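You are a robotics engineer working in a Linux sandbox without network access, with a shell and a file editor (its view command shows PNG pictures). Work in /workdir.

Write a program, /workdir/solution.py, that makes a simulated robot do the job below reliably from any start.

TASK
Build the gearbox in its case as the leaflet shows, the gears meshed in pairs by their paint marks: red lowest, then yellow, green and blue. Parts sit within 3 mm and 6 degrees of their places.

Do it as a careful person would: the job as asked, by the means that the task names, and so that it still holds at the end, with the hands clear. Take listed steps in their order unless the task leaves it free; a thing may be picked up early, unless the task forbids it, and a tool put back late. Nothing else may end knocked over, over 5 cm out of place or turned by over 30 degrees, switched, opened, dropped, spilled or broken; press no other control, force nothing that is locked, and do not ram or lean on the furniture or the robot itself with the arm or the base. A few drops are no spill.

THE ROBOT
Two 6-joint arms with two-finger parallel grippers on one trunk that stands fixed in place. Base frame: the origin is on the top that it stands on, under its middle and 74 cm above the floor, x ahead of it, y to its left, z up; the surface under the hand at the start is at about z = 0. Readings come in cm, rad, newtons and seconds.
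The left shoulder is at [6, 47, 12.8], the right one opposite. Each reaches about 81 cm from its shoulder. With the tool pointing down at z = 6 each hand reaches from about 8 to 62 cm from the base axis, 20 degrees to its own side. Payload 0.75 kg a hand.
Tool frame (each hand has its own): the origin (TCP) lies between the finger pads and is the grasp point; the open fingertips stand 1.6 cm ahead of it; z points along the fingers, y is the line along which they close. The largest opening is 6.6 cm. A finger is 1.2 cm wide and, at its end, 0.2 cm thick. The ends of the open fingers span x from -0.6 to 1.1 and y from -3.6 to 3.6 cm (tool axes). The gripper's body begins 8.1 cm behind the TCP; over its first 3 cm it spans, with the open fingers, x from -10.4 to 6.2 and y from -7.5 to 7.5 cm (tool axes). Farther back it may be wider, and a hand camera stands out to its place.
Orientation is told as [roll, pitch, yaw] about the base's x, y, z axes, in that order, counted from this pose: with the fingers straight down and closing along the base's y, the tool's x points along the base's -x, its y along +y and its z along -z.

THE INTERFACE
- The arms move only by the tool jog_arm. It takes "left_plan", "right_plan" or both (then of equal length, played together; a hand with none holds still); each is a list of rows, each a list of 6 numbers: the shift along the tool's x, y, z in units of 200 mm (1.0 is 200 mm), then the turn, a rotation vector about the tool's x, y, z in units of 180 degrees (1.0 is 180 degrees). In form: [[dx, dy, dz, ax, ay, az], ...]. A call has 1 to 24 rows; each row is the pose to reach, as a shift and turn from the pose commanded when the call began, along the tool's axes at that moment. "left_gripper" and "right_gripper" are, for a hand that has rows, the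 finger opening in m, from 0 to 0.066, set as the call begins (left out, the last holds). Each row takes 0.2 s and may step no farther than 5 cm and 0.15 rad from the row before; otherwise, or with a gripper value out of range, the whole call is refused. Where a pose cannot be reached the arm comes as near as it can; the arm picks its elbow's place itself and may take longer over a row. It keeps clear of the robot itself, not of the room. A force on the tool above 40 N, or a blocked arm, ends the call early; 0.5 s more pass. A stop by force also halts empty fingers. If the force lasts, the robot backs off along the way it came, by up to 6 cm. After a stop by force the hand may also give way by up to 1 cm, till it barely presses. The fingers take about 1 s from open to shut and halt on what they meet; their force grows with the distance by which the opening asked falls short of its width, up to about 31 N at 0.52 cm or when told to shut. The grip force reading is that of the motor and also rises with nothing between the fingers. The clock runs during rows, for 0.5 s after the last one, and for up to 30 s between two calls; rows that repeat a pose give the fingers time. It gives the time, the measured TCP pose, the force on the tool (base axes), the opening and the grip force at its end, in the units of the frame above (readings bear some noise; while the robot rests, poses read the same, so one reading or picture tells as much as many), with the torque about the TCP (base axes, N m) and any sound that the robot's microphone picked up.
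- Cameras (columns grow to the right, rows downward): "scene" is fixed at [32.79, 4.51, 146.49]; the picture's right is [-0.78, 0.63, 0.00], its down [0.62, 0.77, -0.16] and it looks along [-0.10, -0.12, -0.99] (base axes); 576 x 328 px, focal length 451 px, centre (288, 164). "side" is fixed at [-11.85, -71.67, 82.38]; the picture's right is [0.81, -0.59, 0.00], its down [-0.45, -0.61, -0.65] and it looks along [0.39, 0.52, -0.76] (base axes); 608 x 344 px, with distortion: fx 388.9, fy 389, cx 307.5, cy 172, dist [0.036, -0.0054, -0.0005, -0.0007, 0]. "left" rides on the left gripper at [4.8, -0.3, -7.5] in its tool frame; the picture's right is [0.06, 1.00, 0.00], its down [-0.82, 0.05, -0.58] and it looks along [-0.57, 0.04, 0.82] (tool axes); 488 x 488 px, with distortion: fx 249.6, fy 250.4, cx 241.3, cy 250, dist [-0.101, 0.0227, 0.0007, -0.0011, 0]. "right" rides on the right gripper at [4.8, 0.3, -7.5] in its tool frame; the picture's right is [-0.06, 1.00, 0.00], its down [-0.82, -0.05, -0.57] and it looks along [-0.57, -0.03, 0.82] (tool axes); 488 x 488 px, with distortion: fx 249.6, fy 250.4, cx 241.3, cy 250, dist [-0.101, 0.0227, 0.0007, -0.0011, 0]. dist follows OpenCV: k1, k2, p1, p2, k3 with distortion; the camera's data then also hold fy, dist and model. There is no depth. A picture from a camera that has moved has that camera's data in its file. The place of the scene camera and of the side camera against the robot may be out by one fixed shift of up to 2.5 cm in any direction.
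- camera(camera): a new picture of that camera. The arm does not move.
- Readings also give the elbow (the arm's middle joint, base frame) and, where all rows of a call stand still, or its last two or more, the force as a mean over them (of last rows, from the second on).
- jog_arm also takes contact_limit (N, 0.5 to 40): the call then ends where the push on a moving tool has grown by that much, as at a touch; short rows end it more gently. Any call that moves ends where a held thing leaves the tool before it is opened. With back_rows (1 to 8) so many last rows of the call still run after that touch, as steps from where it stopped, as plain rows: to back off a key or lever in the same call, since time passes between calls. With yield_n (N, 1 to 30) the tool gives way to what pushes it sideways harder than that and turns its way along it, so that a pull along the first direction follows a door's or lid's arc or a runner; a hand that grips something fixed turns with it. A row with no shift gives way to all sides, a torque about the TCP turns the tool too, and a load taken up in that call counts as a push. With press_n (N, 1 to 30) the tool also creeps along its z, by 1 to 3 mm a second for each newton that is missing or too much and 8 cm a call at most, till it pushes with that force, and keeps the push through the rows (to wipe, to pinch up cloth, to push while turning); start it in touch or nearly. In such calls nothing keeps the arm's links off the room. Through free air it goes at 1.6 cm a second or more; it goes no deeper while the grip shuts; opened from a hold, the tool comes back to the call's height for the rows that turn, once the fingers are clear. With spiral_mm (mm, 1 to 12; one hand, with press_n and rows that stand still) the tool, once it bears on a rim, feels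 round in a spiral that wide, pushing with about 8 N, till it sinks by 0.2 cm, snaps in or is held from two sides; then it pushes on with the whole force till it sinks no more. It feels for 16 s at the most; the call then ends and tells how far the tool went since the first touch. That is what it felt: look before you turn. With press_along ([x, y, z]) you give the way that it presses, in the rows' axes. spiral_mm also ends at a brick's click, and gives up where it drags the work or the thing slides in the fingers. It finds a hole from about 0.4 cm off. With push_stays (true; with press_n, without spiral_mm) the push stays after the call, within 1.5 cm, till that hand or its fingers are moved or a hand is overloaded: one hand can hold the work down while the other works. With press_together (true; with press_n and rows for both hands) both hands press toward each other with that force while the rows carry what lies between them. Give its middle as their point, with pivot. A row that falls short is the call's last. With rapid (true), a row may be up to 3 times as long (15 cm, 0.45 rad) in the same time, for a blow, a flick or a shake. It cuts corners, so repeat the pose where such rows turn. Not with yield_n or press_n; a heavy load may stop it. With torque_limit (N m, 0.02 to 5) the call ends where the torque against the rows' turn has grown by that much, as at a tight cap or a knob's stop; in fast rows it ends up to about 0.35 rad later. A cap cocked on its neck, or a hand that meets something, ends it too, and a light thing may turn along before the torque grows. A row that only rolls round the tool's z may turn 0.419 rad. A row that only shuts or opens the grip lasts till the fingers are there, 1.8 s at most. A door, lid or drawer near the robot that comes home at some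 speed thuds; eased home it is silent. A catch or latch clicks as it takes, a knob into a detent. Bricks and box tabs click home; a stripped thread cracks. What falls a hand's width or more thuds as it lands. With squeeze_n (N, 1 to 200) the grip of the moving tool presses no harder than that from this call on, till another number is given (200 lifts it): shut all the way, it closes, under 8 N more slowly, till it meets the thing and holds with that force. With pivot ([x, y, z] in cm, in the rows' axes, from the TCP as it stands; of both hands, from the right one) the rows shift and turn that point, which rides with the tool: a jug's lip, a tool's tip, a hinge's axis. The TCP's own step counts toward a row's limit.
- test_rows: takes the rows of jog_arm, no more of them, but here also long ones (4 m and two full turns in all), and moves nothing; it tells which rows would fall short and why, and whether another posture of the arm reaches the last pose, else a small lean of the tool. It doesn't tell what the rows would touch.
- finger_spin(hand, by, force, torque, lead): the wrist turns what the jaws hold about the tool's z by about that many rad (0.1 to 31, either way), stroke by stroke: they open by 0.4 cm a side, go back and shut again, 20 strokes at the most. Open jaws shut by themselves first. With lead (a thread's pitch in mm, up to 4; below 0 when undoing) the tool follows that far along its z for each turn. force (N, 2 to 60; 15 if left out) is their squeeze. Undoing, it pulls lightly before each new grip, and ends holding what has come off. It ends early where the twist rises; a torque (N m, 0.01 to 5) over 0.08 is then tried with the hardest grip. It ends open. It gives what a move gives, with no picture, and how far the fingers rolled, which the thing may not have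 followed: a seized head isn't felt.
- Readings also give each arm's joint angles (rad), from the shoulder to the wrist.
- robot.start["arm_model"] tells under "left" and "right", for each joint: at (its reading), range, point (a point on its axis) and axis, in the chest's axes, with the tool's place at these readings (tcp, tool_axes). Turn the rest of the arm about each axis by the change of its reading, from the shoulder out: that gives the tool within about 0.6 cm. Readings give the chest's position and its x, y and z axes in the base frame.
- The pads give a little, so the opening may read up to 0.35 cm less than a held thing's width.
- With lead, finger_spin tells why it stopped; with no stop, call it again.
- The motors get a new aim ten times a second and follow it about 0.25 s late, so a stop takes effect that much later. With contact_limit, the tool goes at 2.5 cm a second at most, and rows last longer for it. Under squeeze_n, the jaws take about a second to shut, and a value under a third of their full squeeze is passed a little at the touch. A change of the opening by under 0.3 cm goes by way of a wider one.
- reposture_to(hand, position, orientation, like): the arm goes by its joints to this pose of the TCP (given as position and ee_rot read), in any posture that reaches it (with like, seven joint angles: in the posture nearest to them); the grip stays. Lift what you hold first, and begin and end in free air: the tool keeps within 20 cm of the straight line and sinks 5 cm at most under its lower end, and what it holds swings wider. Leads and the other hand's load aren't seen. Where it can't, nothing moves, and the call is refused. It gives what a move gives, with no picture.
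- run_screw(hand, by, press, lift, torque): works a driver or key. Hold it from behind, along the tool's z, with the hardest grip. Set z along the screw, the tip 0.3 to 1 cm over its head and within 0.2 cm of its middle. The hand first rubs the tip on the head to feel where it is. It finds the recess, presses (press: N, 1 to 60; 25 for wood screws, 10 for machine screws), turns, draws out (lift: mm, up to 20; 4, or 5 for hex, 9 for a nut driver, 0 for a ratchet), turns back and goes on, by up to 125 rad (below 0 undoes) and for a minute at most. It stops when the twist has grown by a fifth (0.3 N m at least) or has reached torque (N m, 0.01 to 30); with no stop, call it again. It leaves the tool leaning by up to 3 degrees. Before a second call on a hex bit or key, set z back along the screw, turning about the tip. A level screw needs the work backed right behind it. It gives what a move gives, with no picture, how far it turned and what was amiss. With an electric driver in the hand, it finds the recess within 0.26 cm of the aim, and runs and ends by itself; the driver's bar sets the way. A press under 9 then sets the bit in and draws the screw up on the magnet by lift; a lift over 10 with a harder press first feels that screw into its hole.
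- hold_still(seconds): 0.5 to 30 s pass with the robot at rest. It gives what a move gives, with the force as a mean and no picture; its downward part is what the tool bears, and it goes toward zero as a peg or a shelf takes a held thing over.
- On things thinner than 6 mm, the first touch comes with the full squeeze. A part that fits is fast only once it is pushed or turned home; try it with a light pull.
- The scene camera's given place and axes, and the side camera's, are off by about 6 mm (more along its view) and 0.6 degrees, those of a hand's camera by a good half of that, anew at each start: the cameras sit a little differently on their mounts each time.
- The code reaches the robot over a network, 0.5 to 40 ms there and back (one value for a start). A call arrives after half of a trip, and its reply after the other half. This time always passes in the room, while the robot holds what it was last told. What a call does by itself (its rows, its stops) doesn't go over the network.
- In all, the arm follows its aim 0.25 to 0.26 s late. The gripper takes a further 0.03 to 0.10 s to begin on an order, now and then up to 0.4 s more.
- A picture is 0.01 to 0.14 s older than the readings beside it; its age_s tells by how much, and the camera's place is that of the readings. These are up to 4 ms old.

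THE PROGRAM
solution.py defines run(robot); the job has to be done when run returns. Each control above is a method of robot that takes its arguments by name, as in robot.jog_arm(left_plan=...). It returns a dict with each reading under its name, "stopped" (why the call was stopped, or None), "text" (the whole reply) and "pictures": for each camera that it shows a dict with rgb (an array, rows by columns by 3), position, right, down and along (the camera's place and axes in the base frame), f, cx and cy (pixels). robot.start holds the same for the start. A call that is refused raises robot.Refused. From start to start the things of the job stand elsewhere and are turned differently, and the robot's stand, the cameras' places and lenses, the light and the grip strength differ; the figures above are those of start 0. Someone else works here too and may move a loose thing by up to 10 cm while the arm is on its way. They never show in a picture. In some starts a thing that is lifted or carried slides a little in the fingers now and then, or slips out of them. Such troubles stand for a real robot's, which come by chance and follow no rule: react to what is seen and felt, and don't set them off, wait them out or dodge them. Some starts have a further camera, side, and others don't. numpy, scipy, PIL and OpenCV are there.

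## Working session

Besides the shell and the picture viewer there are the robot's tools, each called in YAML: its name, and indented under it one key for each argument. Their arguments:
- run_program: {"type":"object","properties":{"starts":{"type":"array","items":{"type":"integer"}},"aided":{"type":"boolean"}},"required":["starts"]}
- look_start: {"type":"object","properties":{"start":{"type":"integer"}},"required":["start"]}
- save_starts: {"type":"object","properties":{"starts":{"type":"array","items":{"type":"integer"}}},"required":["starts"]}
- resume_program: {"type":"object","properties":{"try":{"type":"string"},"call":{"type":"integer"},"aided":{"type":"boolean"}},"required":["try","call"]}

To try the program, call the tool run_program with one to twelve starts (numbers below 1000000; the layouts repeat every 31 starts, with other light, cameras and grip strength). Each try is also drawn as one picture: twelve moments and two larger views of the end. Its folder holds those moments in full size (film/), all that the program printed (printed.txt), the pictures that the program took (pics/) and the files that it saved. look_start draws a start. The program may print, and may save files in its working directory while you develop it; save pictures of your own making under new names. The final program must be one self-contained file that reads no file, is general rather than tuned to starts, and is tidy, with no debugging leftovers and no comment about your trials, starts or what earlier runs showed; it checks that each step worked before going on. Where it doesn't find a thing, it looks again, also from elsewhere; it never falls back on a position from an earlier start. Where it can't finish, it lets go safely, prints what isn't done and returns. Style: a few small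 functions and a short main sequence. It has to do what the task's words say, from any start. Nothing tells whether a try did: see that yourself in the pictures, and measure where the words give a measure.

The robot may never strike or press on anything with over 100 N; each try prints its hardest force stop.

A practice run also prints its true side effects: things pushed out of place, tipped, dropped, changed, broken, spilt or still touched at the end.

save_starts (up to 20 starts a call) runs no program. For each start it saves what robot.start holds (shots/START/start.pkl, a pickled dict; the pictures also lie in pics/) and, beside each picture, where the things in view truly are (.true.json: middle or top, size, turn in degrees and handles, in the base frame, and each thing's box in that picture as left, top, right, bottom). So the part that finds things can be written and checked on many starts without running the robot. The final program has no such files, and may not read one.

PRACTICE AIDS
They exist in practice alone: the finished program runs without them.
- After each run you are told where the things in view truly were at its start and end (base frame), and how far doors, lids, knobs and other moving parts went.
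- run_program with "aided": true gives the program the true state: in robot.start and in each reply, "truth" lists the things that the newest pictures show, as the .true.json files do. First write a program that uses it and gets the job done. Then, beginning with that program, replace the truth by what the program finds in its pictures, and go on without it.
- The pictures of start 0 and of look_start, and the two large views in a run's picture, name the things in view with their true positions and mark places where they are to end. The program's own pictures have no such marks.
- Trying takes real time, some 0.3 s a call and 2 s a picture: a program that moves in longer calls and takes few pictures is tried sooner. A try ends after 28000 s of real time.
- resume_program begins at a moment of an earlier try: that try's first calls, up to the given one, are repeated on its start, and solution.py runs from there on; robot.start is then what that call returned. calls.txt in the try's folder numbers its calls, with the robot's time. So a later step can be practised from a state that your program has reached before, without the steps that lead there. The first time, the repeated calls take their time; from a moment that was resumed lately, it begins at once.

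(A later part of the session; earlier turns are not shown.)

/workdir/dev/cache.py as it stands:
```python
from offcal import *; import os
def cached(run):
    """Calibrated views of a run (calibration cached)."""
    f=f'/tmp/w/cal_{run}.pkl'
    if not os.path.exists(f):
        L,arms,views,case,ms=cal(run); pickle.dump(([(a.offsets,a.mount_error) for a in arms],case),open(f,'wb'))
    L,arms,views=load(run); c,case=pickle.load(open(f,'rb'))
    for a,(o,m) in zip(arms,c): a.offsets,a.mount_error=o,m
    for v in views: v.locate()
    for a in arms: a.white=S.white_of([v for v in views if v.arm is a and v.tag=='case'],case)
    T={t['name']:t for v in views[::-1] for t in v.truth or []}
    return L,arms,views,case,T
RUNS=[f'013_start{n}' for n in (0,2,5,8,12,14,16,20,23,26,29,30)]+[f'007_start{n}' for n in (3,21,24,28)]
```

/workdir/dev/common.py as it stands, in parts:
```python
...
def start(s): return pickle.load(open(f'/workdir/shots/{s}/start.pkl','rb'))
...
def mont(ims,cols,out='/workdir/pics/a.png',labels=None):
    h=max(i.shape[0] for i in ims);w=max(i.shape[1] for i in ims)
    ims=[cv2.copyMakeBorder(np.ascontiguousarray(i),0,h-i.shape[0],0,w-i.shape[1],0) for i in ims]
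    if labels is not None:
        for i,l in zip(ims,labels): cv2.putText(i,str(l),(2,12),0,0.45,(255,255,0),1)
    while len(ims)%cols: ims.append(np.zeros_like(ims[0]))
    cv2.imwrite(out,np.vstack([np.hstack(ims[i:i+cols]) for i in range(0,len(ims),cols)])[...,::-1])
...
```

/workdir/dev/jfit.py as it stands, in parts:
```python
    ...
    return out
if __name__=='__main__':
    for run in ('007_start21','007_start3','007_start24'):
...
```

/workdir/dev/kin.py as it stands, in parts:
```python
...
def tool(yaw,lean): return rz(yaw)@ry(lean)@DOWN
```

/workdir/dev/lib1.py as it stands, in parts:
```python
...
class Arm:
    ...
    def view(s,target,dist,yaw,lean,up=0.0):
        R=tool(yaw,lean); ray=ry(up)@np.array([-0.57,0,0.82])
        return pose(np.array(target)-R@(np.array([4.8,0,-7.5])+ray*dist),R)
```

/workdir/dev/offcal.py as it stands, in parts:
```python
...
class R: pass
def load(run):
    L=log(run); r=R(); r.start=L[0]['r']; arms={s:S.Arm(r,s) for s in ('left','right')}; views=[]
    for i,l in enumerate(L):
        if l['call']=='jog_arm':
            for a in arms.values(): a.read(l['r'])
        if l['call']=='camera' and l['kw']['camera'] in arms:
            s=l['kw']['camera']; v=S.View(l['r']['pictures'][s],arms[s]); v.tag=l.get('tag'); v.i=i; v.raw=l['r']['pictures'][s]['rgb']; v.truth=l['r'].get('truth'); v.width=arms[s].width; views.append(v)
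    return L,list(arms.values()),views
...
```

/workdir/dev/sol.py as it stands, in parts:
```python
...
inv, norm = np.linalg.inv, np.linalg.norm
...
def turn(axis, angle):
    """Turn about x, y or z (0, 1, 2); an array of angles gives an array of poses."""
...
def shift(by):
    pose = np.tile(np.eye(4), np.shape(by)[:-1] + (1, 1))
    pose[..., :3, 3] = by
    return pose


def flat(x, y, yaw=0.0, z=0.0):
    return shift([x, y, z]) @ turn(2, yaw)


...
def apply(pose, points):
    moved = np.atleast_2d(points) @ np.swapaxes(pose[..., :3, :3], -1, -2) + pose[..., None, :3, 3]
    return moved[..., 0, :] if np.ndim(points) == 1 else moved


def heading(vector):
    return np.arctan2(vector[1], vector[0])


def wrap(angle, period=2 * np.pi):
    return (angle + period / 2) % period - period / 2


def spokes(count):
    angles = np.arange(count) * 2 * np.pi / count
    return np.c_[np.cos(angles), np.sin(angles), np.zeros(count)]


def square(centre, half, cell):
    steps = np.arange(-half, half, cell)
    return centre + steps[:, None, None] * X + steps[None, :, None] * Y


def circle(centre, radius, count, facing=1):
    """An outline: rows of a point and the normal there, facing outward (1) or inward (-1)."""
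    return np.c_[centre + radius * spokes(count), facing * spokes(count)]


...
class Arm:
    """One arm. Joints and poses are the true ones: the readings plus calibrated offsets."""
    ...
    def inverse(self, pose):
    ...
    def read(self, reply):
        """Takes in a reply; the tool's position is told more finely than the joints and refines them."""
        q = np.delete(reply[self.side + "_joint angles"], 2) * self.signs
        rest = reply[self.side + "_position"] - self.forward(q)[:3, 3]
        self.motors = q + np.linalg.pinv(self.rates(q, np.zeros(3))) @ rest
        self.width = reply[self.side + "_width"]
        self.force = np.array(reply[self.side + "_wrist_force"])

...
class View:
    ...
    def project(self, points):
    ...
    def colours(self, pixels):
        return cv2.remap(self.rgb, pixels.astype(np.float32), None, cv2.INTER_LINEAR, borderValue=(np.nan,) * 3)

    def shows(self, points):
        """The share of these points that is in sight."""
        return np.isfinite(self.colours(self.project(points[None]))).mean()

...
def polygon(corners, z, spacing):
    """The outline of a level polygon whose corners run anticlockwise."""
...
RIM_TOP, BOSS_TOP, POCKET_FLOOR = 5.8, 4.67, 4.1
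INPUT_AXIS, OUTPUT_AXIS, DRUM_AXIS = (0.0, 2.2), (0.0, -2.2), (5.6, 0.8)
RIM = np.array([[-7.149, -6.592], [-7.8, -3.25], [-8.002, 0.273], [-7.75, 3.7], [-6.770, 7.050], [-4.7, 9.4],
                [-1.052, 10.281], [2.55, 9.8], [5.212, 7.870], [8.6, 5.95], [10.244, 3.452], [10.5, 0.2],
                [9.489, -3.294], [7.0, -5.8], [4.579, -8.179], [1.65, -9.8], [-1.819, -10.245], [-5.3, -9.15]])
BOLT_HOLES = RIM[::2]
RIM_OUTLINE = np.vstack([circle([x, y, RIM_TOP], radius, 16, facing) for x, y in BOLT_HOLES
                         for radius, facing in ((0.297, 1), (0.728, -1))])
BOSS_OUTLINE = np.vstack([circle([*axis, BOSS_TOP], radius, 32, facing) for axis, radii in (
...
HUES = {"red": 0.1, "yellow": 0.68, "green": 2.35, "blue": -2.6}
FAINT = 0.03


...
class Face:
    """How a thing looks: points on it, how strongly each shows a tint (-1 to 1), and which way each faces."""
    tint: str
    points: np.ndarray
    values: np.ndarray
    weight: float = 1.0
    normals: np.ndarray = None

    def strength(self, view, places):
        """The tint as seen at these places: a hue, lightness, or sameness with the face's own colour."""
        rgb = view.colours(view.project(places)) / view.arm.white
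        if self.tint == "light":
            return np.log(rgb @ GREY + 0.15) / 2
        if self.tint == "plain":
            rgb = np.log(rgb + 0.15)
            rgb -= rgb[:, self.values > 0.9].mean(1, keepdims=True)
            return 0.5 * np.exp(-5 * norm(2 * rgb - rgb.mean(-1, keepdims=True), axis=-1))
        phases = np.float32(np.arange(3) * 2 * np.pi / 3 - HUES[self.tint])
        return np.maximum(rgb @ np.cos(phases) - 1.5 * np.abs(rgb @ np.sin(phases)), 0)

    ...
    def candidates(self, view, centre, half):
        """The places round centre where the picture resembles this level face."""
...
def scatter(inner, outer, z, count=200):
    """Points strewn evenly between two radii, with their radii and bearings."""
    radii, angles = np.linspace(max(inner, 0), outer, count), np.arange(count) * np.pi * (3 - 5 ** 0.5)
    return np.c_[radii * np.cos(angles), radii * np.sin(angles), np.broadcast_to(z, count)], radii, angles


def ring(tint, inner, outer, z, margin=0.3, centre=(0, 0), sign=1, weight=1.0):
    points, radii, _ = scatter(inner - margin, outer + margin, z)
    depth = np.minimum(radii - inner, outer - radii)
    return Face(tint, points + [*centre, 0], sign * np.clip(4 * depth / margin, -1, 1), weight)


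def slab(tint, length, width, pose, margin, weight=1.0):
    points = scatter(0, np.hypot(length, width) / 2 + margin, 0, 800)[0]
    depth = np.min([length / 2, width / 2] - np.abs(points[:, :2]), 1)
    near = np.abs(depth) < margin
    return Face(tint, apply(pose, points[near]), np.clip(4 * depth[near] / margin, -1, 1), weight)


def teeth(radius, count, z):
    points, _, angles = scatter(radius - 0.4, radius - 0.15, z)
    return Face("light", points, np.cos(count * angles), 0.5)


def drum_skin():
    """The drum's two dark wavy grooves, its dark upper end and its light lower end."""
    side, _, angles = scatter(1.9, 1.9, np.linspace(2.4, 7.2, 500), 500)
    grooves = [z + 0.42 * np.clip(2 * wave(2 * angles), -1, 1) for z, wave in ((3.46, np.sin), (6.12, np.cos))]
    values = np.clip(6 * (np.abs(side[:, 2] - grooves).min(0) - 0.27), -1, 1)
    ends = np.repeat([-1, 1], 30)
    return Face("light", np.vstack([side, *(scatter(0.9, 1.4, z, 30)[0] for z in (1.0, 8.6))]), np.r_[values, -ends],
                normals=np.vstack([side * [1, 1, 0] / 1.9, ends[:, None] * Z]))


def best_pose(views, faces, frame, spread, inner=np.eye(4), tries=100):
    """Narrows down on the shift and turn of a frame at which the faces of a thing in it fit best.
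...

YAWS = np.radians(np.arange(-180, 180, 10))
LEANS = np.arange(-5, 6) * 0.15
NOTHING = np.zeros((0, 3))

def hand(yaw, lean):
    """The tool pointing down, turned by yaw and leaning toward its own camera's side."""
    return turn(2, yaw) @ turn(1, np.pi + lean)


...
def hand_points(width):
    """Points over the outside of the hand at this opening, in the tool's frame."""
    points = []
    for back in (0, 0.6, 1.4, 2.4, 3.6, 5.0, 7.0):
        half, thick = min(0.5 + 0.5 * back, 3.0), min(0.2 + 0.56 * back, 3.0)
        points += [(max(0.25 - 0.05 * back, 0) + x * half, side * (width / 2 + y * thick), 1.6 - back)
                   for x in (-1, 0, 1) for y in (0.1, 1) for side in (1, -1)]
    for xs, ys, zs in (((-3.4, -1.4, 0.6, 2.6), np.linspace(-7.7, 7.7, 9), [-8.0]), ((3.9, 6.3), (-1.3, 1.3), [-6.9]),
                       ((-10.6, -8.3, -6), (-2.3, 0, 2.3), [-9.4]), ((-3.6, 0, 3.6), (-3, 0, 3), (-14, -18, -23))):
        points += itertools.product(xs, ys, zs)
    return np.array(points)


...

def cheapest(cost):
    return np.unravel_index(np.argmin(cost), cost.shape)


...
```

```bash
cd /workdir/dev; python3 - <<'E'
s=open('src/45_faces.py').read()
s=s.replace("FAINT = 0.03\n","").replace("FAINT","self.faint")
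s=s.replace("    normals: np.ndarray = None\n","    faint: float = 0.03\n    normals: np.ndarray = None\n")
s=s.replace("return 0.5 * np.exp(-5 * norm(2 * rgb - rgb.mean(-1, keepdims=True), axis=-1))","return 0.2 / (1 + 40 * np.sum((2 * rgb - rgb.mean(-1, keepdims=True)) ** 2, -1))")
s=s.replace('''def ring(tint, inner, outer, z, margin=0.3, centre=(0, 0), sign=1, weight=1.0):''','''def ring(tint, inner, outer, z, margin=0.3, centre=(0, 0), sign=1):''').replace("np.clip(4 * depth / margin, -1, 1), weight)","np.clip(4 * depth / margin, -1, 1))")
s=s.replace('''def drum_skin''','''def shade(own, beside, sign):
    """Bright steel (1) or dark steel (-1), judged against what lies beside it."""
    return Face("light", np.vstack([own, beside]), sign * np.repeat([1, -1], [len(own), len(beside)]), 0.3, 0.3)


def ridge():
    """The ridge of a washer's rest, where the washer doesn't hide it."""
    points, radii, _ = scatter(0.3, 2.2, 0, 900)
    points = points[(np.abs(points[:, 0]) < 0.85) & (np.abs(radii - 1.2) > 0.45)]
    return Face("light", points, np.clip(10 * (0.57 - np.abs(points[:, 0])), -1, 1), 0.5)


def drum_skin''')
open('src/45_faces.py','w').write(s)
E
cat > src/50_parts.py <<'E'

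# ---------------------------------------------------------------- the parts

@dataclass
class Holder:
    """What a part is laid out on; its faces are in the part's frame."""
    lift: float
    radius: float
    top: float
    faces: list


@dataclass(eq=False)
class Part:
    """A part. Its frame has the origin in the middle of its foot, and z up."""
    name: str
    axis: tuple         # where it belongs in the case
    radius: float       # where the fingers take it
    height: float
    pinch: float        # how far above its foot they take it
    entry: float        # the height of its foot where it meets its pocket or shaft
    seat: float         # the height of its foot when it is home
    faces: list         # what locates it
    traits: list = ()   # what tells it from its like
    period: float = 0   # the turn after which it looks the same; 0 if it is round
    holder: Holder = None


BLOCK = Holder(0.4, 4.3, 3.0, [slab("yellow", 7, 6, shift(2.6 * Z), 0.9)])
BLOCK_BLOB = ring("yellow", -9, 3.7, 2.6, margin=1.2)
REST = Holder(1.4, 3.0, 0.3, [slab("blue", 4.6, 4.6, shift(-1.1 * Z), 0.6, 0.5), ridge()])
LEAFLET_SLOPE = np.pi / 3
LEAFLET = slab("light", 30, 42, shift(0.5 * Z) @ turn(1, -LEAFLET_SLOPE) @ shift(15 * X), 2.5)
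PLATE_BORES = np.array([DRUM_AXIS, INPUT_AXIS, OUTPUT_AXIS]) - DRUM_AXIS


def bearing(name, axis, radius, seal):
    return Part(name + " ball bearing", axis, radius, 1.1, 0.95, BOSS_TOP, POCKET_FLOOR, [ring("red", *seal, 1.1)])


def shaft(name, axis, radius, length, steel):
    body = shade(scatter(0, 0.3, np.linspace(7, length - 1, 30), 30)[0], scatter(2, 2.5, 2.6, 30)[0], steel)
    return Part(name + " shaft", axis, radius, length, length - 2.5, 5.2, 1.8,
                [ring("plain", -1, radius - 0.04, length)], [body], np.pi, BLOCK)


def gear(colour, level, on, count, paint, steel):
    radius = (count + 1.5) / 10
    body = shade(scatter(1.4, radius - 0.3, 1.4, 30)[0], scatter(radius + 0.7, radius + 1, 0, 30)[0], steel)
    return Part(f"{colour} marked {on.name.split()[0]} gear", on.axis, radius, 1.7, 0.8, on.seat + on.height, 5.2 + 1.7 * level,
                [ring(colour, paint, 1.25, 1.62)], [teeth(radius, count, 1.4), body], 2 * np.pi / count)


def washer(name, on, inner, outer):
    return Part(name + " shaft washer", on.axis, outer, 0.2, 0.2, on.seat + on.height, 12.0,
                [ring("yellow", inner, outer, 0.15)], [], np.pi, REST)


BEARINGS = [bearing("small", INPUT_AXIS, 1.75, (1.07, 1.41)), bearing("large", OUTPUT_AXIS, 2.0, (1.175, 1.67))]
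SHAFTS = [shaft("input", INPUT_AXIS, 0.75, 13.2, 1), shaft("output", OUTPUT_AXIS, 0.85, 12.0, -1)]
GEAR_PAIRS = [[gear(colour, level, SHAFTS[0], 16 + 3 * level, 0.78, 1), gear(colour, level, SHAFTS[1], 28 - 3 * level, 0.96, -1)]
              for level, colour in enumerate(HUES)]
WASHERS = [washer("small", SHAFTS[0], 0.75, 1.365), washer("large", SHAFTS[1], 0.85, 1.46)]
DRUM = Part("selector drum", DRUM_AXIS, 1.9, 10.2, 7.6, BOSS_TOP, 3.7, [ring("light", 0.6, 1.55, 8.6, 0.35, sign=-1)])
PLATE = Part("bearing plate", DRUM_AXIS, 1.42, 0.9, 0.65, 15.0, 12.2,
             [ring("yellow", outer - 0.36, outer, 0.8, centre=bore) for bore, outer in zip(PLATE_BORES, (0.92, 1.07, 1.17))],
             period=2 * np.pi)
SPARE_BLOCK = Part("empty block", None, 0, 0, 0, 0, 0, [ring("light", -1, 0.55, 2.6, 0.7, sign=-1)], [], np.pi, BLOCK)
STEPS = [BEARINGS, SHAFTS, *GEAR_PAIRS, WASHERS, [DRUM], [PLATE]]
PARTS = sum(STEPS, [])


def groups(places, apart):
    """For each place, the number of the first place that lies near it."""
    places = np.reshape(places, (-1, 3))
    return np.array([np.argmax(norm((places - place)[:, :2], axis=1) < apart) for place in places], int)


def appraise(view, part, place, reach):
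    """How well the part, as it is laid out, fits near this place; and its pose."""
    faces = [*part.faces, *part.traits, *(part.holder.faces if part.holder else [])]
    return best_pose([view], faces, shift(place), [reach, reach, 0, 0, 0, part.period / 2], tries=40 + 20 * int(part.period))


def finds_of(views, part):
    """The likeness and pose of the part at each place where the views may show it."""
    face, reach = (BLOCK_BLOB, 1.2) if part.holder is BLOCK else (part.faces[0], 0.4)
    lift = part.holder.lift if part.holder else 0
    places = np.vstack([face.candidates(view, np.r_[view.tool[:2, 3], lift], 24) for view in views])
    group = groups(places, 2)
    for place in (np.median(places[group == k], 0) for k in set(group)):
        witnesses = [view for view in views if view.shows(place + part.faces[0].points) > 0.9]
        witnesses.sort(key=lambda view: norm((view.pose[:3, 3] - place) * [1.5, 1.5, 1]))
        fits = [appraise(view, part, place, reach) for view in witnesses[:4]]
        if fits:
            yield np.mean(sorted(score for score, _ in fits)[-3:]), max(fits, key=lambda fit: fit[0])[1]


def find_parts(views, parts):
    """Gives each part the place that suits it best, no place twice."""
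    finds = [(row, *find) for row, part in enumerate(parts) for find in finds_of(views, part) if find[0] > 0.3]
    finds.sort(key=lambda find: find[1])
    scores, poses = np.zeros((len(parts), len(finds))), {}
    for (row, score, pose), spot in zip(finds, groups([pose[:3, 3] for *_, pose in finds], 3)):
        scores[row, spot], poses[row, spot] = score - 0.3, pose
    find_parts.debug = scores, poses
    return {parts[pair[0]]: poses[pair] for pair in zip(*linear_sum_assignment(-scores)) if pair in poses}


def find_leaflet(views, case):
    frame = case @ shift(20 * X)
    witnesses = sorted(views, key=lambda view: -view.shows(apply(frame, LEAFLET.points)))[:16]
    return best_pose(witnesses, [LEAFLET], frame, [9, 18, 0, 0, 0, 0.25], tries=200)

E
cat src/*.py > sol.py
cat > evalfind.py <<'E'
from cache import *; import time
from sol import *
ab=lambda n:''.join(w[0] for w in n.replace('marked ','').split())
for r in (sys.argv[2:] or RUNS[:12])[int(sys.argv[1])::2]:
    L,arms,views,case,T=cached(r); t=time.time(); sv=[v for v in views if v.tag=='survey'][:28]
    P=find_parts(sv,PARTS+[SPARE_BLOCK]); sc,po=find_parts.debug; a,b=linear_sum_assignment(-sc); tot=sc[a,b].sum(); out=''
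    for i,j in zip(a,b):
        part=(PARTS+[SPARE_BLOCK])[i]; s2=sc.copy(); s2[i,j]=0; margin=tot-s2[linear_sum_assignment(-s2)].sum()
        if part not in P: out+=f' {ab(part.name)} MISSING'; continue
        c=apply(P[part],[-2.9,-0.85,0]) if part is PLATE else P[part][:3,3]
        e=norm(c[:2]-T[part.name]['centre'][:2]) if part.name in T else 0
        y=np.degrees(wrap(heading(P[part][:,0])-np.radians(T[part.name]['yaw']),np.pi)) if part in WASHERS else 0
        if e>1.8 or margin<0.12 or sc[i,j]<0.2 or abs(y)>10: out+=f' [{ab(part.name)} s{sc[i,j]+.3:.2f} m{margin:.2f} e{e:.1f} y{y:.0f}]'
    s,lf=find_leaflet(views[:44],case); l=inv(case)@lf
    pickle.dump(({p.name:q for p,q in P.items()},lf),open(f'/tmp/w/found_{r}.pkl','wb'))
    print(r,round(time.time()-t),f'leaf {s:.2f}',l[:2,3].round(1),round(heading(l[:,0]),2),out)
E
export OMP_NUM_THREADS=1; (python3 evalfind.py 0 > /tmp/w/o0 & python3 evalfind.py 1 > /tmp/w/o1; wait; cat /tmp/w/o0 /tmp/w/o1)
```

```text
013_start0 40 leaf 0.57 [16.7  6.4] 0.06  [ssw s0.83 m0.12 e0.2 y1] [lsw s0.80 m0.12 e0.2 y0]
013_start5 31 leaf 0.60 [17.8  3.4] -0.1  [sd s0.41 m0.01 e30.1 y0]
013_start12 28 leaf 0.58 [17.7 11.2] -0.03 
013_start16 25 leaf 0.63 [18.6  1.7] -0.01  [yog s0.50 m0.20 e0.6 y0] [ssw s0.79 m0.12 e0.6 y-1] [lsw s0.75 m0.12 e0.7 y-0]
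013_start23 26 leaf 0.61 [18.5 -0. ] -0.02  [ssw s0.86 m0.12 e0.7 y-0] [lsw s0.81 m0.12 e0.6 y-1]
013_start29 32 leaf 0.57 [19.4 -1.2] 0.01 
013_start2 35 leaf 0.47 [19.5 -5. ] 0.0 
013_start8 29 leaf 0.58 [16.   2.5] 0.07 
013_start14 30 leaf 0.59 [18.4 -3.7] 0.02 
013_start20 26 leaf 0.59 [17.3 -0.8] -0.1 
013_start26 28 leaf 0.55 [ 15.9 -10.4] 0.17 
013_start30 34 leaf 0.60 [18.5 -0.3] 0.01  [rog s0.45 m0.15 e0.6 y0]
```

```bash
cd /workdir/dev; cat > t.py <<'E'
from cache import *
from sol import *
ims=[]
M=shift(0.5 * Z) @ turn(1, -LEAFLET_SLOPE) @ shift(15 * X)
for r in ('013_start0','013_start5','013_start12','013_start26','013_start20','013_start2'):
    L,arms,views,case,T=cached(r); _,lf=pickle.load(open(f'/tmp/w/found_{r}.pkl','rb'))
    o=apply(lf@M,polygon([[-15,-21],[15,-21],[15,21],[-15,21]],0,1)[:,:3])
    for v in (views[16+12],views[30+12]):
        im=v.raw.copy()
        for u in v.project(o): cv2.circle(im,tuple(u.astype(int)),2,(255,0,0),-1)
        ims.append(cv2.resize(im,None,fx=.55,fy=.55,interpolation=cv2.INTER_AREA))
mont(ims,6)
E
python3 t.py
```

```text
(no output)
```

View /workdir/pics/a.png

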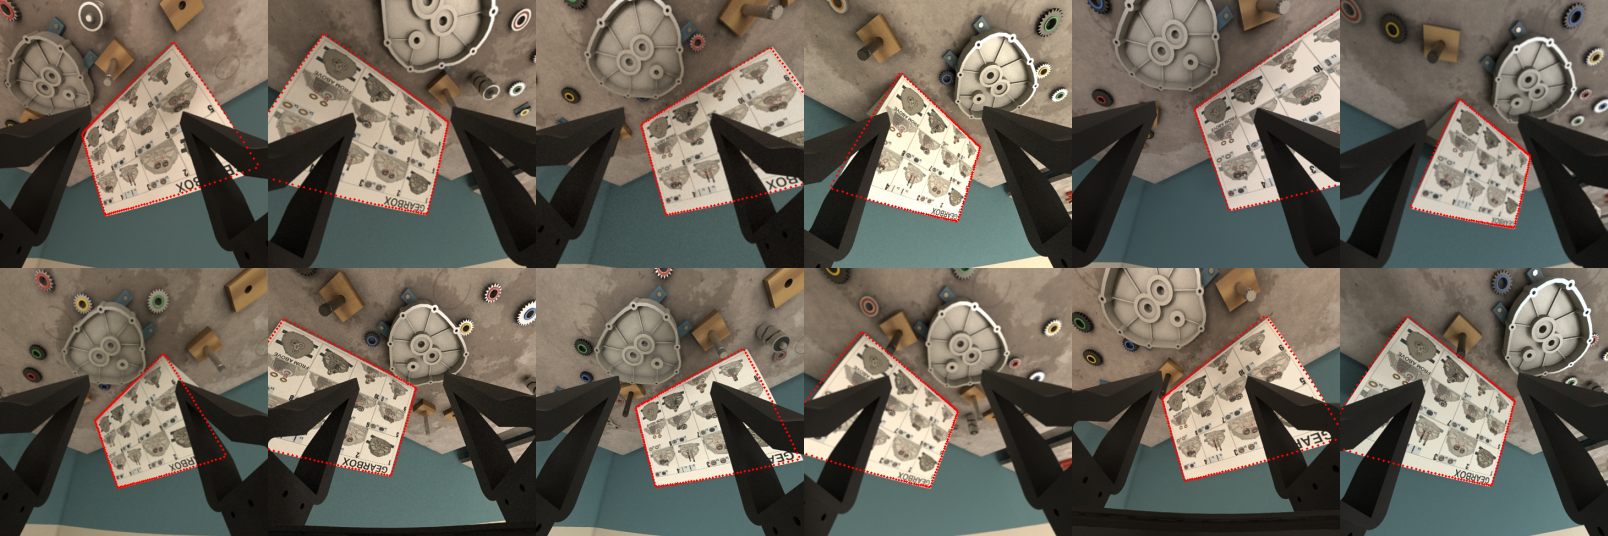

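```bash
cd /workdir/dev; python3 - <<'E'
s=open('src/50_parts.py').read()
s=s.replace("[9, 18, 0, 0, 0, 0.25], tries=200","[9, 20, 0, 0, 0, 0.35], tries=250")
s=s.replace("""    holder: Holder = None
""","""    holder: Holder = None
    solids: list = None  # the upright cylinders it is made of: x, y, top and radius
    grips: list = None   # where it may be taken: x, y and the hand's yaw

    def __post_init__(self):
        self.solids = np.array(self.solids or [(0, 0, self.height, self.radius)])
        self.grips = np.array(self.grips or [(0, 0, yaw) for yaw in YAWS])

    def points(self):
        return np.vstack([[x, y, z] + radius * np.vstack([spokes(8), spokes(4) / 3]) for x, y, top, radius in self.solids
                          for z in np.arange(0, top, 2.5)])
""")
s=s.replace("BLOCK = Holder(0.4","YAWS = np.radians(np.arange(-180, 180, 10))\nBLOCK = Holder(0.4",1)
s=s.replace("radius, 1.7, 0.8, on.seat","radius, 1.4, 0.8, on.seat")
s=s.replace("[], np.pi, REST)","[], np.pi, REST, grips=[(0, 0, yaw) for yaw in YAWS if abs(np.cos(yaw)) < 0.4])")
s=s.replace("outer, 0.2, 0.2, on.seat","outer, 0.2, 0.22, on.seat")
s=s.replace("""[ring("light", 0.6, 1.55, 8.6, 0.35, sign=-1)])""","""[ring("light", 0.6, 1.55, 8.6, 0.35, sign=-1)],
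            solids=[(0, 0, 8.5, 1.9), (0, 0, 10.2, 0.6)])""")
s=s.replace("DRUM_AXIS, 1.42, 0.9","DRUM_AXIS, 1.53, 0.9")
s=s.replace("period=2 * np.pi)\n","""period=2 * np.pi, solids=[(x, y, 0.9, 1.7) for x, y in PLATE_BORES],
             grips=[(*bore, heading(bore - PLATE_MIDDLE) + flip + off)
                    for bore in PLATE_BORES for flip in (0, np.pi) for off in (-0.15, 0, 0.15)])
""")
s=s.replace("- DRUM_AXIS\n","- DRUM_AXIS\nPLATE_MIDDLE = np.array([-4.1, -0.5])\n")
open('src/50_parts.py','w').write(s)

s=open('src/60_plan.py').read()
s=s.replace("YAWS = np.radians(np.arange(-180, 180, 10))\nLEANS = np.arange(-5, 6) * 0.15\n","LEANS = np.arange(-9, 10) * 0.1\nPINCH = np.array([0.25, 0, 1.1])\n")
a,b=s.index("    for xs, ys, zs in"),s.index("def cheapest")
s=s[:a]+'''    for x0, x1, half, z in ((-3.4, 2.6, 7.7, -8.1), (3.9, 6.3, 1.3, -6.9), (-10.6, -6, 2.3, -9.4)):
        points += itertools.product(np.linspace(x0, x1, int(x1 - x0) + 1), np.linspace(-half, half, int(2 * half) + 1), [z])
    return np.vstack([points] + [4 * spokes(16) - back * Z for back in (13, 16, 19, 22)])


def column(place, radius, top, hollow=-np.inf):
    """An obstacle (a function that tells how far points are from it): an upright cylinder or tube."""
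    def gap(x, y, z):
        away = np.sqrt((x - float(place[0])) ** 2 + (y - float(place[1])) ** 2)
        return np.maximum(np.maximum(hollow - away, away - float(radius)), z - float(top))
    return gap


def tent(pose):
    """The leaflet, folded like a tent, as an obstacle."""
    def gap(x, y, z):
        ahead, aside = (a * x + b * y + c for a, b, _, c in inv(pose)[:2].tolist())
        slope = (np.abs(ahead - 15) - 15.6) * float(np.sin(LEAFLET_SLOPE)) + z * float(np.cos(LEAFLET_SLOPE))
        return np.maximum(np.maximum(slope, z - 27), np.abs(aside) - 21.4)
    return gap


def gaps(poses, points, obstacles):
    """For each pose, how far the nearest of the tool's points is from the table and from each obstacle."""
    x, y, z = np.moveaxis(apply(poses, points), -1, 0).astype(np.float32, "C")
    return np.stack([z.min(-1)] + [gap(x, y, z).min(-1) for gap in obstacles], -1)


def pose_costs(arm, poses, points, obstacles, least=0.0, rise=0.0):
    """How cramped each pose is; infinite where the hand cannot reach it and rise from it, or collides."""
    slack = np.minimum(arm.slack(poses), arm.slack(shift(rise * Z) @ poses))
    cost = np.full(slack.shape, np.inf)
    room = gaps(poses[slack > 0], points, obstacles) - least
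    cost[slack > 0] = np.where(room.min(-1) > 0, 2 * np.exp(-2 * np.abs(room[:, 1:])).sum(-1), np.inf)
    return cost + np.exp(-8 * np.abs(slack))


'''+s[b:]
open('src/60_plan.py','w').write(s)
E
cat > src/70_bench.py <<'E'
# ---------------------------------------------------------------- the workplace

class Bench:
    """The arms, and what is known of the things before them."""

    def __init__(self, robot):
        self.robot, self.arms = robot, [Arm(robot, side) for side in ("left", "right")]
        self.fixtures = [column([0, 0], 6, 100)]
        self.fixtures += [column(arm.shoulder, *size) for arm in self.arms for size in ((11.5, 8.2), (9.5, 19))]
        self.case, self.places, self.holders, self.built = None, {}, {}, []

    def home(self, part):
        return self.case @ flat(*part.axis, z=part.seat)

    def obstacles(self, but=None):
        found = list(self.fixtures)
        for part, pose in self.holders.items():
            found.append(column(pose[:3, 3], part.holder.radius, part.holder.top))
        for part, pose in self.places.items():
            sideways = norm(pose[:2, 2])
            for x, y, top, radius in part.solids if part is not but else ():
                ends = apply(pose, [[x, y, z] for z in np.linspace(top, 0, int(1 + sideways * top / 2))])
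                found += [column(end, radius, end[2] + sideways * radius) for end in ends]
        return found


@dataclass
class Move:
    """A way to carry a part: the arm, its grasp in the part's frame, and the pose in which the part ends."""
    cost: float
    arm: Arm
    grasp: np.ndarray
    goal: np.ndarray


def opening(part):
    return min(2 * part.radius + 1.4, 6.6)


def best_move(bench, part, place, goal, rise):
    """The least cramped move from a place to a goal; a round part may turn about the upright on its way."""
    corner = 0.5 * (np.cos(LEANS) + np.abs(np.sin(LEANS)) - 1)
    pinches = shift((part.pinch + corner)[:, None] * Z) @ hand(0, LEANS) @ shift(-PINCH)
    grips = np.array([flat(*grip) for grip in part.grips])
    turns_freely = part is not PLATE and goal[2, 2] > 0.9
    ends = turn(2, YAWS) if turns_freely else grips
    linked = np.zeros((len(grips), len(ends))) if turns_freely else np.where(np.eye(len(grips)), 0, np.inf)
    picks, puts, obstacles = place @ grips[:, None] @ pinches, goal @ ends[:, None] @ pinches, bench.obstacles(part)
    moves = []
    for arm in bench.arms:
        pick = pose_costs(arm, picks, hand_points(opening(part)), obstacles, rise=3.5) + 5 * np.abs(picks[..., 2, 1])
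        put = pose_costs(arm, puts, hand_points(2 * part.radius + 0.7), obstacles, rise=rise)
        first, last = arm.inverse(picks)[:, None, :, 5], arm.inverse(puts)[..., 5]
        cost = pick[:, None] + put + linked[..., None] + 2 * LEANS ** 2 + 0.1 * (np.abs(first) + np.abs(first - last))
        grip, end, lean = cheapest(cost)
        moves.append(Move(cost.min(), arm, grips[grip] @ pinches[lean], goal @ ends[end] @ inv(grips[grip])))
    return min(moves, key=lambda move: move.cost)

E
cat src/*.py > sol.py
cat > feas.py <<'E'
from cache import *; import time
from sol import *
ab=lambda n:''.join(w[0] for w in n.replace('marked ','').split())
def bench_of(r):
    L,arms,views,case,T=cached(r); P,lf=pickle.load(open(f'/tmp/w/found_{r}.pkl','rb'))
    rb=R(); rb.start=L[0]['r']; b=Bench(rb); b.arms=arms; b.case=case
    b.fixtures+=[tent(lf),column(apply(case,[0.8,0,0]),11.4,5.8,7.8)]
    b.places={p:P[p.name] for p in PARTS+[SPARE_BLOCK] if p.name in P}; b.holders={p:q for p,q in b.places.items() if p.holder}
    return b
if __name__=='__main__':
  for r in (sys.argv[2:] or RUNS[:12])[int(sys.argv[1])::2]:
    b=bench_of(r); out=''; t=time.time()
    for p in PARTS:
        if p not in b.places: continue
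        m=best_move(b,p,b.places[p],b.home(p),p.entry-p.seat+1.3); lean=np.arcsin(m.grasp[2,0])
        out+=f' {ab(p.name)}:'+('NONE' if np.isinf(m.cost) else f'{m.arm.side[0]}{lean*10:+.0f}'+('R' if abs(m.arm.inverse(m.goal@m.grasp)[5])>1.6 else '')+f'/{m.cost:.0f}')
        b.places[p]=b.home(p)
    print(r[9:],round(time.time()-t),out)
E
export OMP_NUM_THREADS=1; (for k in 0 1; do python3 evalfind.py $k 007_start3 007_start21 007_start24 007_start28 & done; wait; for k in 0 1; do (python3 feas.py $k; python3 feas.py $k 007_start3 007_start21 007_start24 007_start28) & done; wait)
```

```text
007_start21 23 leaf 0.42 [18.8 -4.4] -0.01 
007_start28 17 leaf 0.46 [19.4 -0.2] 0.01  [is s0.61 m0.04 e0.3 y0]
007_start3 22 leaf 0.41 [19.6 13.6] 0.02  [is s0.54 m0.01 e0.6 y0] [os s0.42 m0.01 e0.5 y0] bp MISSING
007_start24 18 leaf 0.36 [17.5 -6.1] 0.02  [sd s0.35 m0.03 e50.8 y0]
0 1  sbb:r-0/0 lbb:r+2/0 is:l-4/1 os:r-1/0 rig:l-5/2 rog:r+4R/1 yig:r-4/1 yog:r-0/1 gig:l+4R/1 gog:r-0/1 big:l+4R/1 bog:r-3/2 ssw:l+4R/3 lsw:r-1/3 sd:r-4R/1 bp:r-0R/2
5 1  sbb:l+2/0 lbb:r-2/0 is:l-1/0 os:r-3/0 rig:l-4/3 rog:r-3/1 yig:l-3/1 yog:r-3/1 gig:l-1/1 gog:l-1/1 big:l-1/1 bog:NONE ssw:l-1/3 lsw:r+3R/3 sd:NONE bp:r-3/3
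12 1  sbb:l-0/0 lbb:r-2/0 is:l-1/0 os:r-3/0 rig:l-2/2 rog:r-3/1 yig:l-1/1 yog:r-3/1 gig:l-0/1 gog:l-1/1 big:l-0/1 bog:r-4/1 ssw:l-1/3 lsw:r+3R/3 sd:l+1R/1 bp:r-3/3
16 1  sbb:l-2/0 lbb:r-1/0 is:l-3/0 os:r-3/0 rig:l-5/2 rog:r-3/1 yig:l+4R/1 yog:r-3/1 gig:l-3/1 gog:r-3/1 big:l+3R/1 bog:r-3/1 ssw:l-3/3 lsw:r-3/3 sd:l-5/3 bp:NONE
23 1  sbb:l-2/0 lbb:r-1/0 is:l-3/0 os:r-3/0 rig:l-5/2 rog:r+4R/1 yig:l+4R/1 yog:r-3/1 gig:l-4/1 gog:r-3/1 big:l-3/1 bog:r-3/1 ssw:l+4R/3 lsw:r+3R/3 sd:l-5/3 bp:r-3/3
29 1  sbb:l-3/1 lbb:r-0/0 is:l-5/1 os:r-1/0 rig:l-5/2 rog:r-2/1 yig:r-0/1 yog:r-0/1 gig:r-3/1 gog:r-1/1 big:r+1R/1 bog:r-1/2 ssw:l+5R/4 lsw:r-1/3 sd:r-8R/2 bp:r-1/2
2 1  sbb:l-0/0 lbb:r-1/0 is:l-0/0 os:r-3/0 rig:l-2/2 rog:r-5/1 yig:l-0/1 yog:r-2/1 gig:l+1/1 gog:r-2/1 big:l+2/1 bog:r-3/1 ssw:l-4/4 lsw:r-2/3 sd:l+1/0 bp:r-3/3
8 0  sbb:l+2R/1 lbb:r-1/0 is:l-3/0 os:r-3/0 rig:l-5/2 rog:r-2/1 yig:l-4/2 yog:r-3/1 gig:l+3R/1 gog:r-3/1 big:l+3R/1 bog:r-3/1 ssw:l-3/3 lsw:r+3R/3 sd:l-5/3 bp:r-5/5
14 1  sbb:l-4/1 lbb:r-0/0 is:l-5/1 os:r-1/0 rig:l-5/2 rog:r-2/1 yig:r+1/2 yog:r-0/1 gig:l+6R/2 gog:r-1/1 big:r-5/1 bog:r-2/1 ssw:l-5/4 lsw:r-1/3 sd:l+9R/5 bp:r-1/2
20 0  sbb:l-5/2 lbb:r+2R/1 is:l-3/0 os:r-3/0 rig:l-5/2 rog:r-3/1 yig:l-3/1 yog:r-3/1 gig:l-3/1 gog:r-3/1 big:l-3/1 bog:r-3/1 ssw:l-3/3 lsw:r+3R/3 sd:l-5/3 bp:r-3/3
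26 1  sbb:l-2/0 lbb:r-2/0 is:l-4/0 os:r-3/0 rig:l-4/2 rog:r-3/1 yig:NONE yog:r-3/1 gig:l-4/1 gog:r-3/1 big:l-3/1 bog:r+4R/2 ssw:l-3/3 lsw:r+3R/3 sd:l-5/3 bp:r+4R/3
30 1  sbb:l+3/1 lbb:r-1/0 is:l-1/0 os:r-1/0 rig:l-4/2 rog:r+5R/2 yig:l-3/3 yog:r-0/1 gig:l-1/1 gog:r-1/1 big:l-0/1 bog:r-1/1 ssw:l-1/3 lsw:r-1/3 sd:l-0/1 bp:r-2/2
3 0  sbb:l-0/0 lbb:r-5/1 is:l-1/0 os:r-6/1 rig:l-2/2 rog:r-6/2 yig:l-1/1 yog:r+6R/2 gig:l-0/1 gog:l-1/1 big:l-0/1 bog:l-5/2 ssw:l-1/3 lsw:r+6R/4 sd:l-3/2
24 0  sbb:l+2R/1 lbb:r-2/1 is:l-3/0 os:r-3/0 rig:l-5/2 rog:r-3/1 yig:l-3/1 yog:r-3/1 gig:l-3/1 gog:r+3R/1 big:l+3R/1 bog:r-4/1 ssw:l-3/3 lsw:r-3/3 sd:l-5/3 bp:r-3/3
21 1  sbb:l-0/0 lbb:r+2/0 is:l-0/0 os:r-1/0 rig:l-2/2 rog:r+4R/1 yig:l-0/1 yog:r-1/1 gig:l-0/1 gog:r-1/1 big:l+1/1 bog:r-1/1 ssw:l+1/3 lsw:r-1/3 sd:l-0/1 bp:r-2/2
28 1  sbb:r-4/1 lbb:r-0/0 is:r-2/0 os:r-1/0 rig:r-5R/2 rog:r-2/1 yig:r+1/1 yog:r-0/1 gig:r-3/1 gog:r-1/1 big:r+3R/1 bog:r+4R/2 ssw:l-6/4 lsw:r+2R/3 sd:l+9R/5 bp:r-0/2
```

```bash
cd /workdir/dev; cat > t.py <<'E'
from cache import *
from sol import *
ims=[]
for r,z in (('013_start5',1.4),('013_start26',1.4),('013_start26',5.8)):
    L,arms,views,case,T=cached(r); cell=0.06; P=apply(case,square(np.array([0,0,z]),16,cell)); acc=[]
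    for v in views:
        if norm((v.pose[:3,3]-case[:3,3])[:2])<22: acc.append(v.colours(v.project(P))/v.arm.white*150)
    im=np.clip(np.nan_to_num(np.nanmedian(acc,0)),0,255).astype(np.uint8)
    for x in range(-16,17,2):
        for y in range(-16,17,2): cv2.circle(im,(int((y+16)/cell),int((x+16)/cell)),2 if x%10==0 and y%10==0 else 1,(255,255,0),-1)
    cv2.polylines(im,[((RIM[:,::-1]+16)/cell).astype(np.int32)],True,(255,0,0)); ims.append(im)
mont(ims,3)
E
python3 -W ignore t.py
```

```text
(no output)
```

View /workdir/pics/a.png

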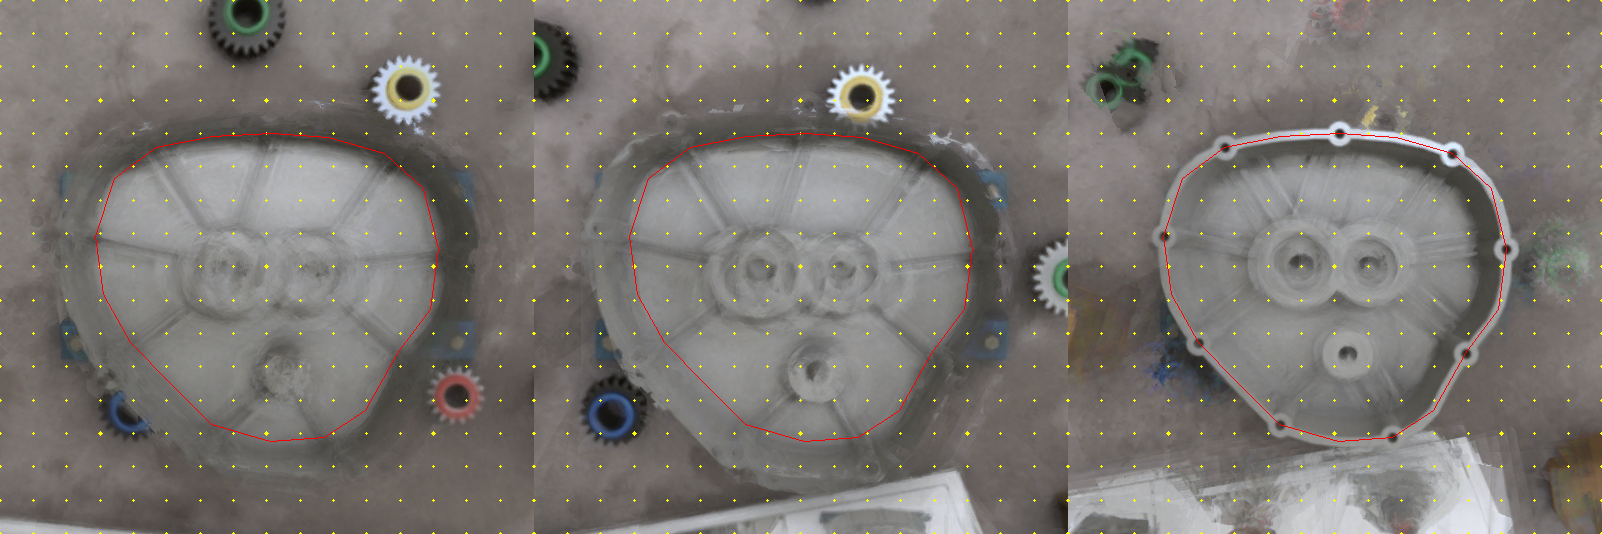

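```bash
cd /workdir/dev; python3 - <<'E'
s=open('src/60_plan.py').read()
s=s.replace('''def tent(pose):''','''def wall(case):
    """The case's wall as an obstacle."""
    corners = apply(case, np.c_[RIM, RIM[:, 0]]) - case[:3, 3]
    bearings, radii = heading(corners.T), norm(RIM, axis=1)

    def gap(x, y, z):
        x, y = x - float(case[0, 3]), y - float(case[1, 3])
        beside = np.sqrt(x * x + y * y) - np.interp(np.arctan2(y, x), bearings, radii, period=2 * np.pi)
        return np.maximum(np.abs(beside) - 0.45, z - RIM_TOP)
    return gap


def tent(pose):''')
s=s.replace("(0, 0.6, 1.4, 2.4, 3.6, 5.0, 7.0)","(0, 0.6, 1.4, 2.4, 3.6, 4.5, 5.3, 6.1, 7.0)")
open('src/60_plan.py','w').write(s)
s=open('src/40_case.py').read()
s=s.replace("BOLT_HOLES = RIM[::2]\n","BOLT_HOLES = RIM[::2]\nCLAMPS = list(itertools.product((-4.5, 4.5), (-11.3, -9.8, 9.8, 11.3), [1.6]))\n")
open('src/40_case.py','w').write(s)
s=open('src/70_bench.py').read().replace("radius + 1.4","radius + 1.2")
open('src/70_bench.py','w').write(s)
s=open('feas.py').read().replace("column(apply(case,[0.8,0,0]),11.4,5.8,7.8)]","wall(case)]+[column(c,1.3,c[2]) for c in apply(case,CLAMPS)]")
s=s.replace("        b.places[p]=b.home(p)","""        if np.isinf(m.cost): out+='(inplace %.1f)'%best_move(b,p,b.places[p],b.places[p],3).cost
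        b.places[p]=b.home(p)""").replace("print(r[9:],round(time.time()-t),out)","print(r[9:],*[o for o in out.split() if not o[-1] in '0123' or 'R' in o and o[-1]=='3'])")
open('feas.py','w').write(s)
E
cat src/*.py > sol.py
export OMP_NUM_THREADS=1; (for k in 0 1; do (python3 feas.py $k; python3 feas.py $k 007_start3 007_start21 007_start24 007_start28) & done; wait); python3 -c "
from common import *
print(start(0)['arm_model']['left']['range'])"
```

```text
0 ssw:l+4R/3
5 rig:l-3/4 bog:r-5/4 lsw:r+3R/3 sd:NONE(inplace inf)
12 lsw:r+3R/3
16 bp:NONE(inplace 0.1)
23 rig:l-6/4 ssw:l+4R/3 lsw:r+3R/3
29 ssw:l+5R/4
2 ssw:l-4/4
8 lsw:r+3R/3 bp:r-6/5
14 ssw:l-5/4 sd:l+9R/5
20 lsw:r+3R/3
26 bog:r+3R/3 lsw:r+3R/3 bp:r+4R/3
30
3 lsw:r+6R/4
24
21
28 ssw:l-6/4 lsw:r+2R/3 sd:l+9R/5
[[-3.05433, 3.05433], [-1.81514, 1.22173], [0.0, 0.0], [0.03491, 3.10669], [-3.05433, 3.05433], [-1.8326, 2.19911], [-3.05433, 3.05433]]
```

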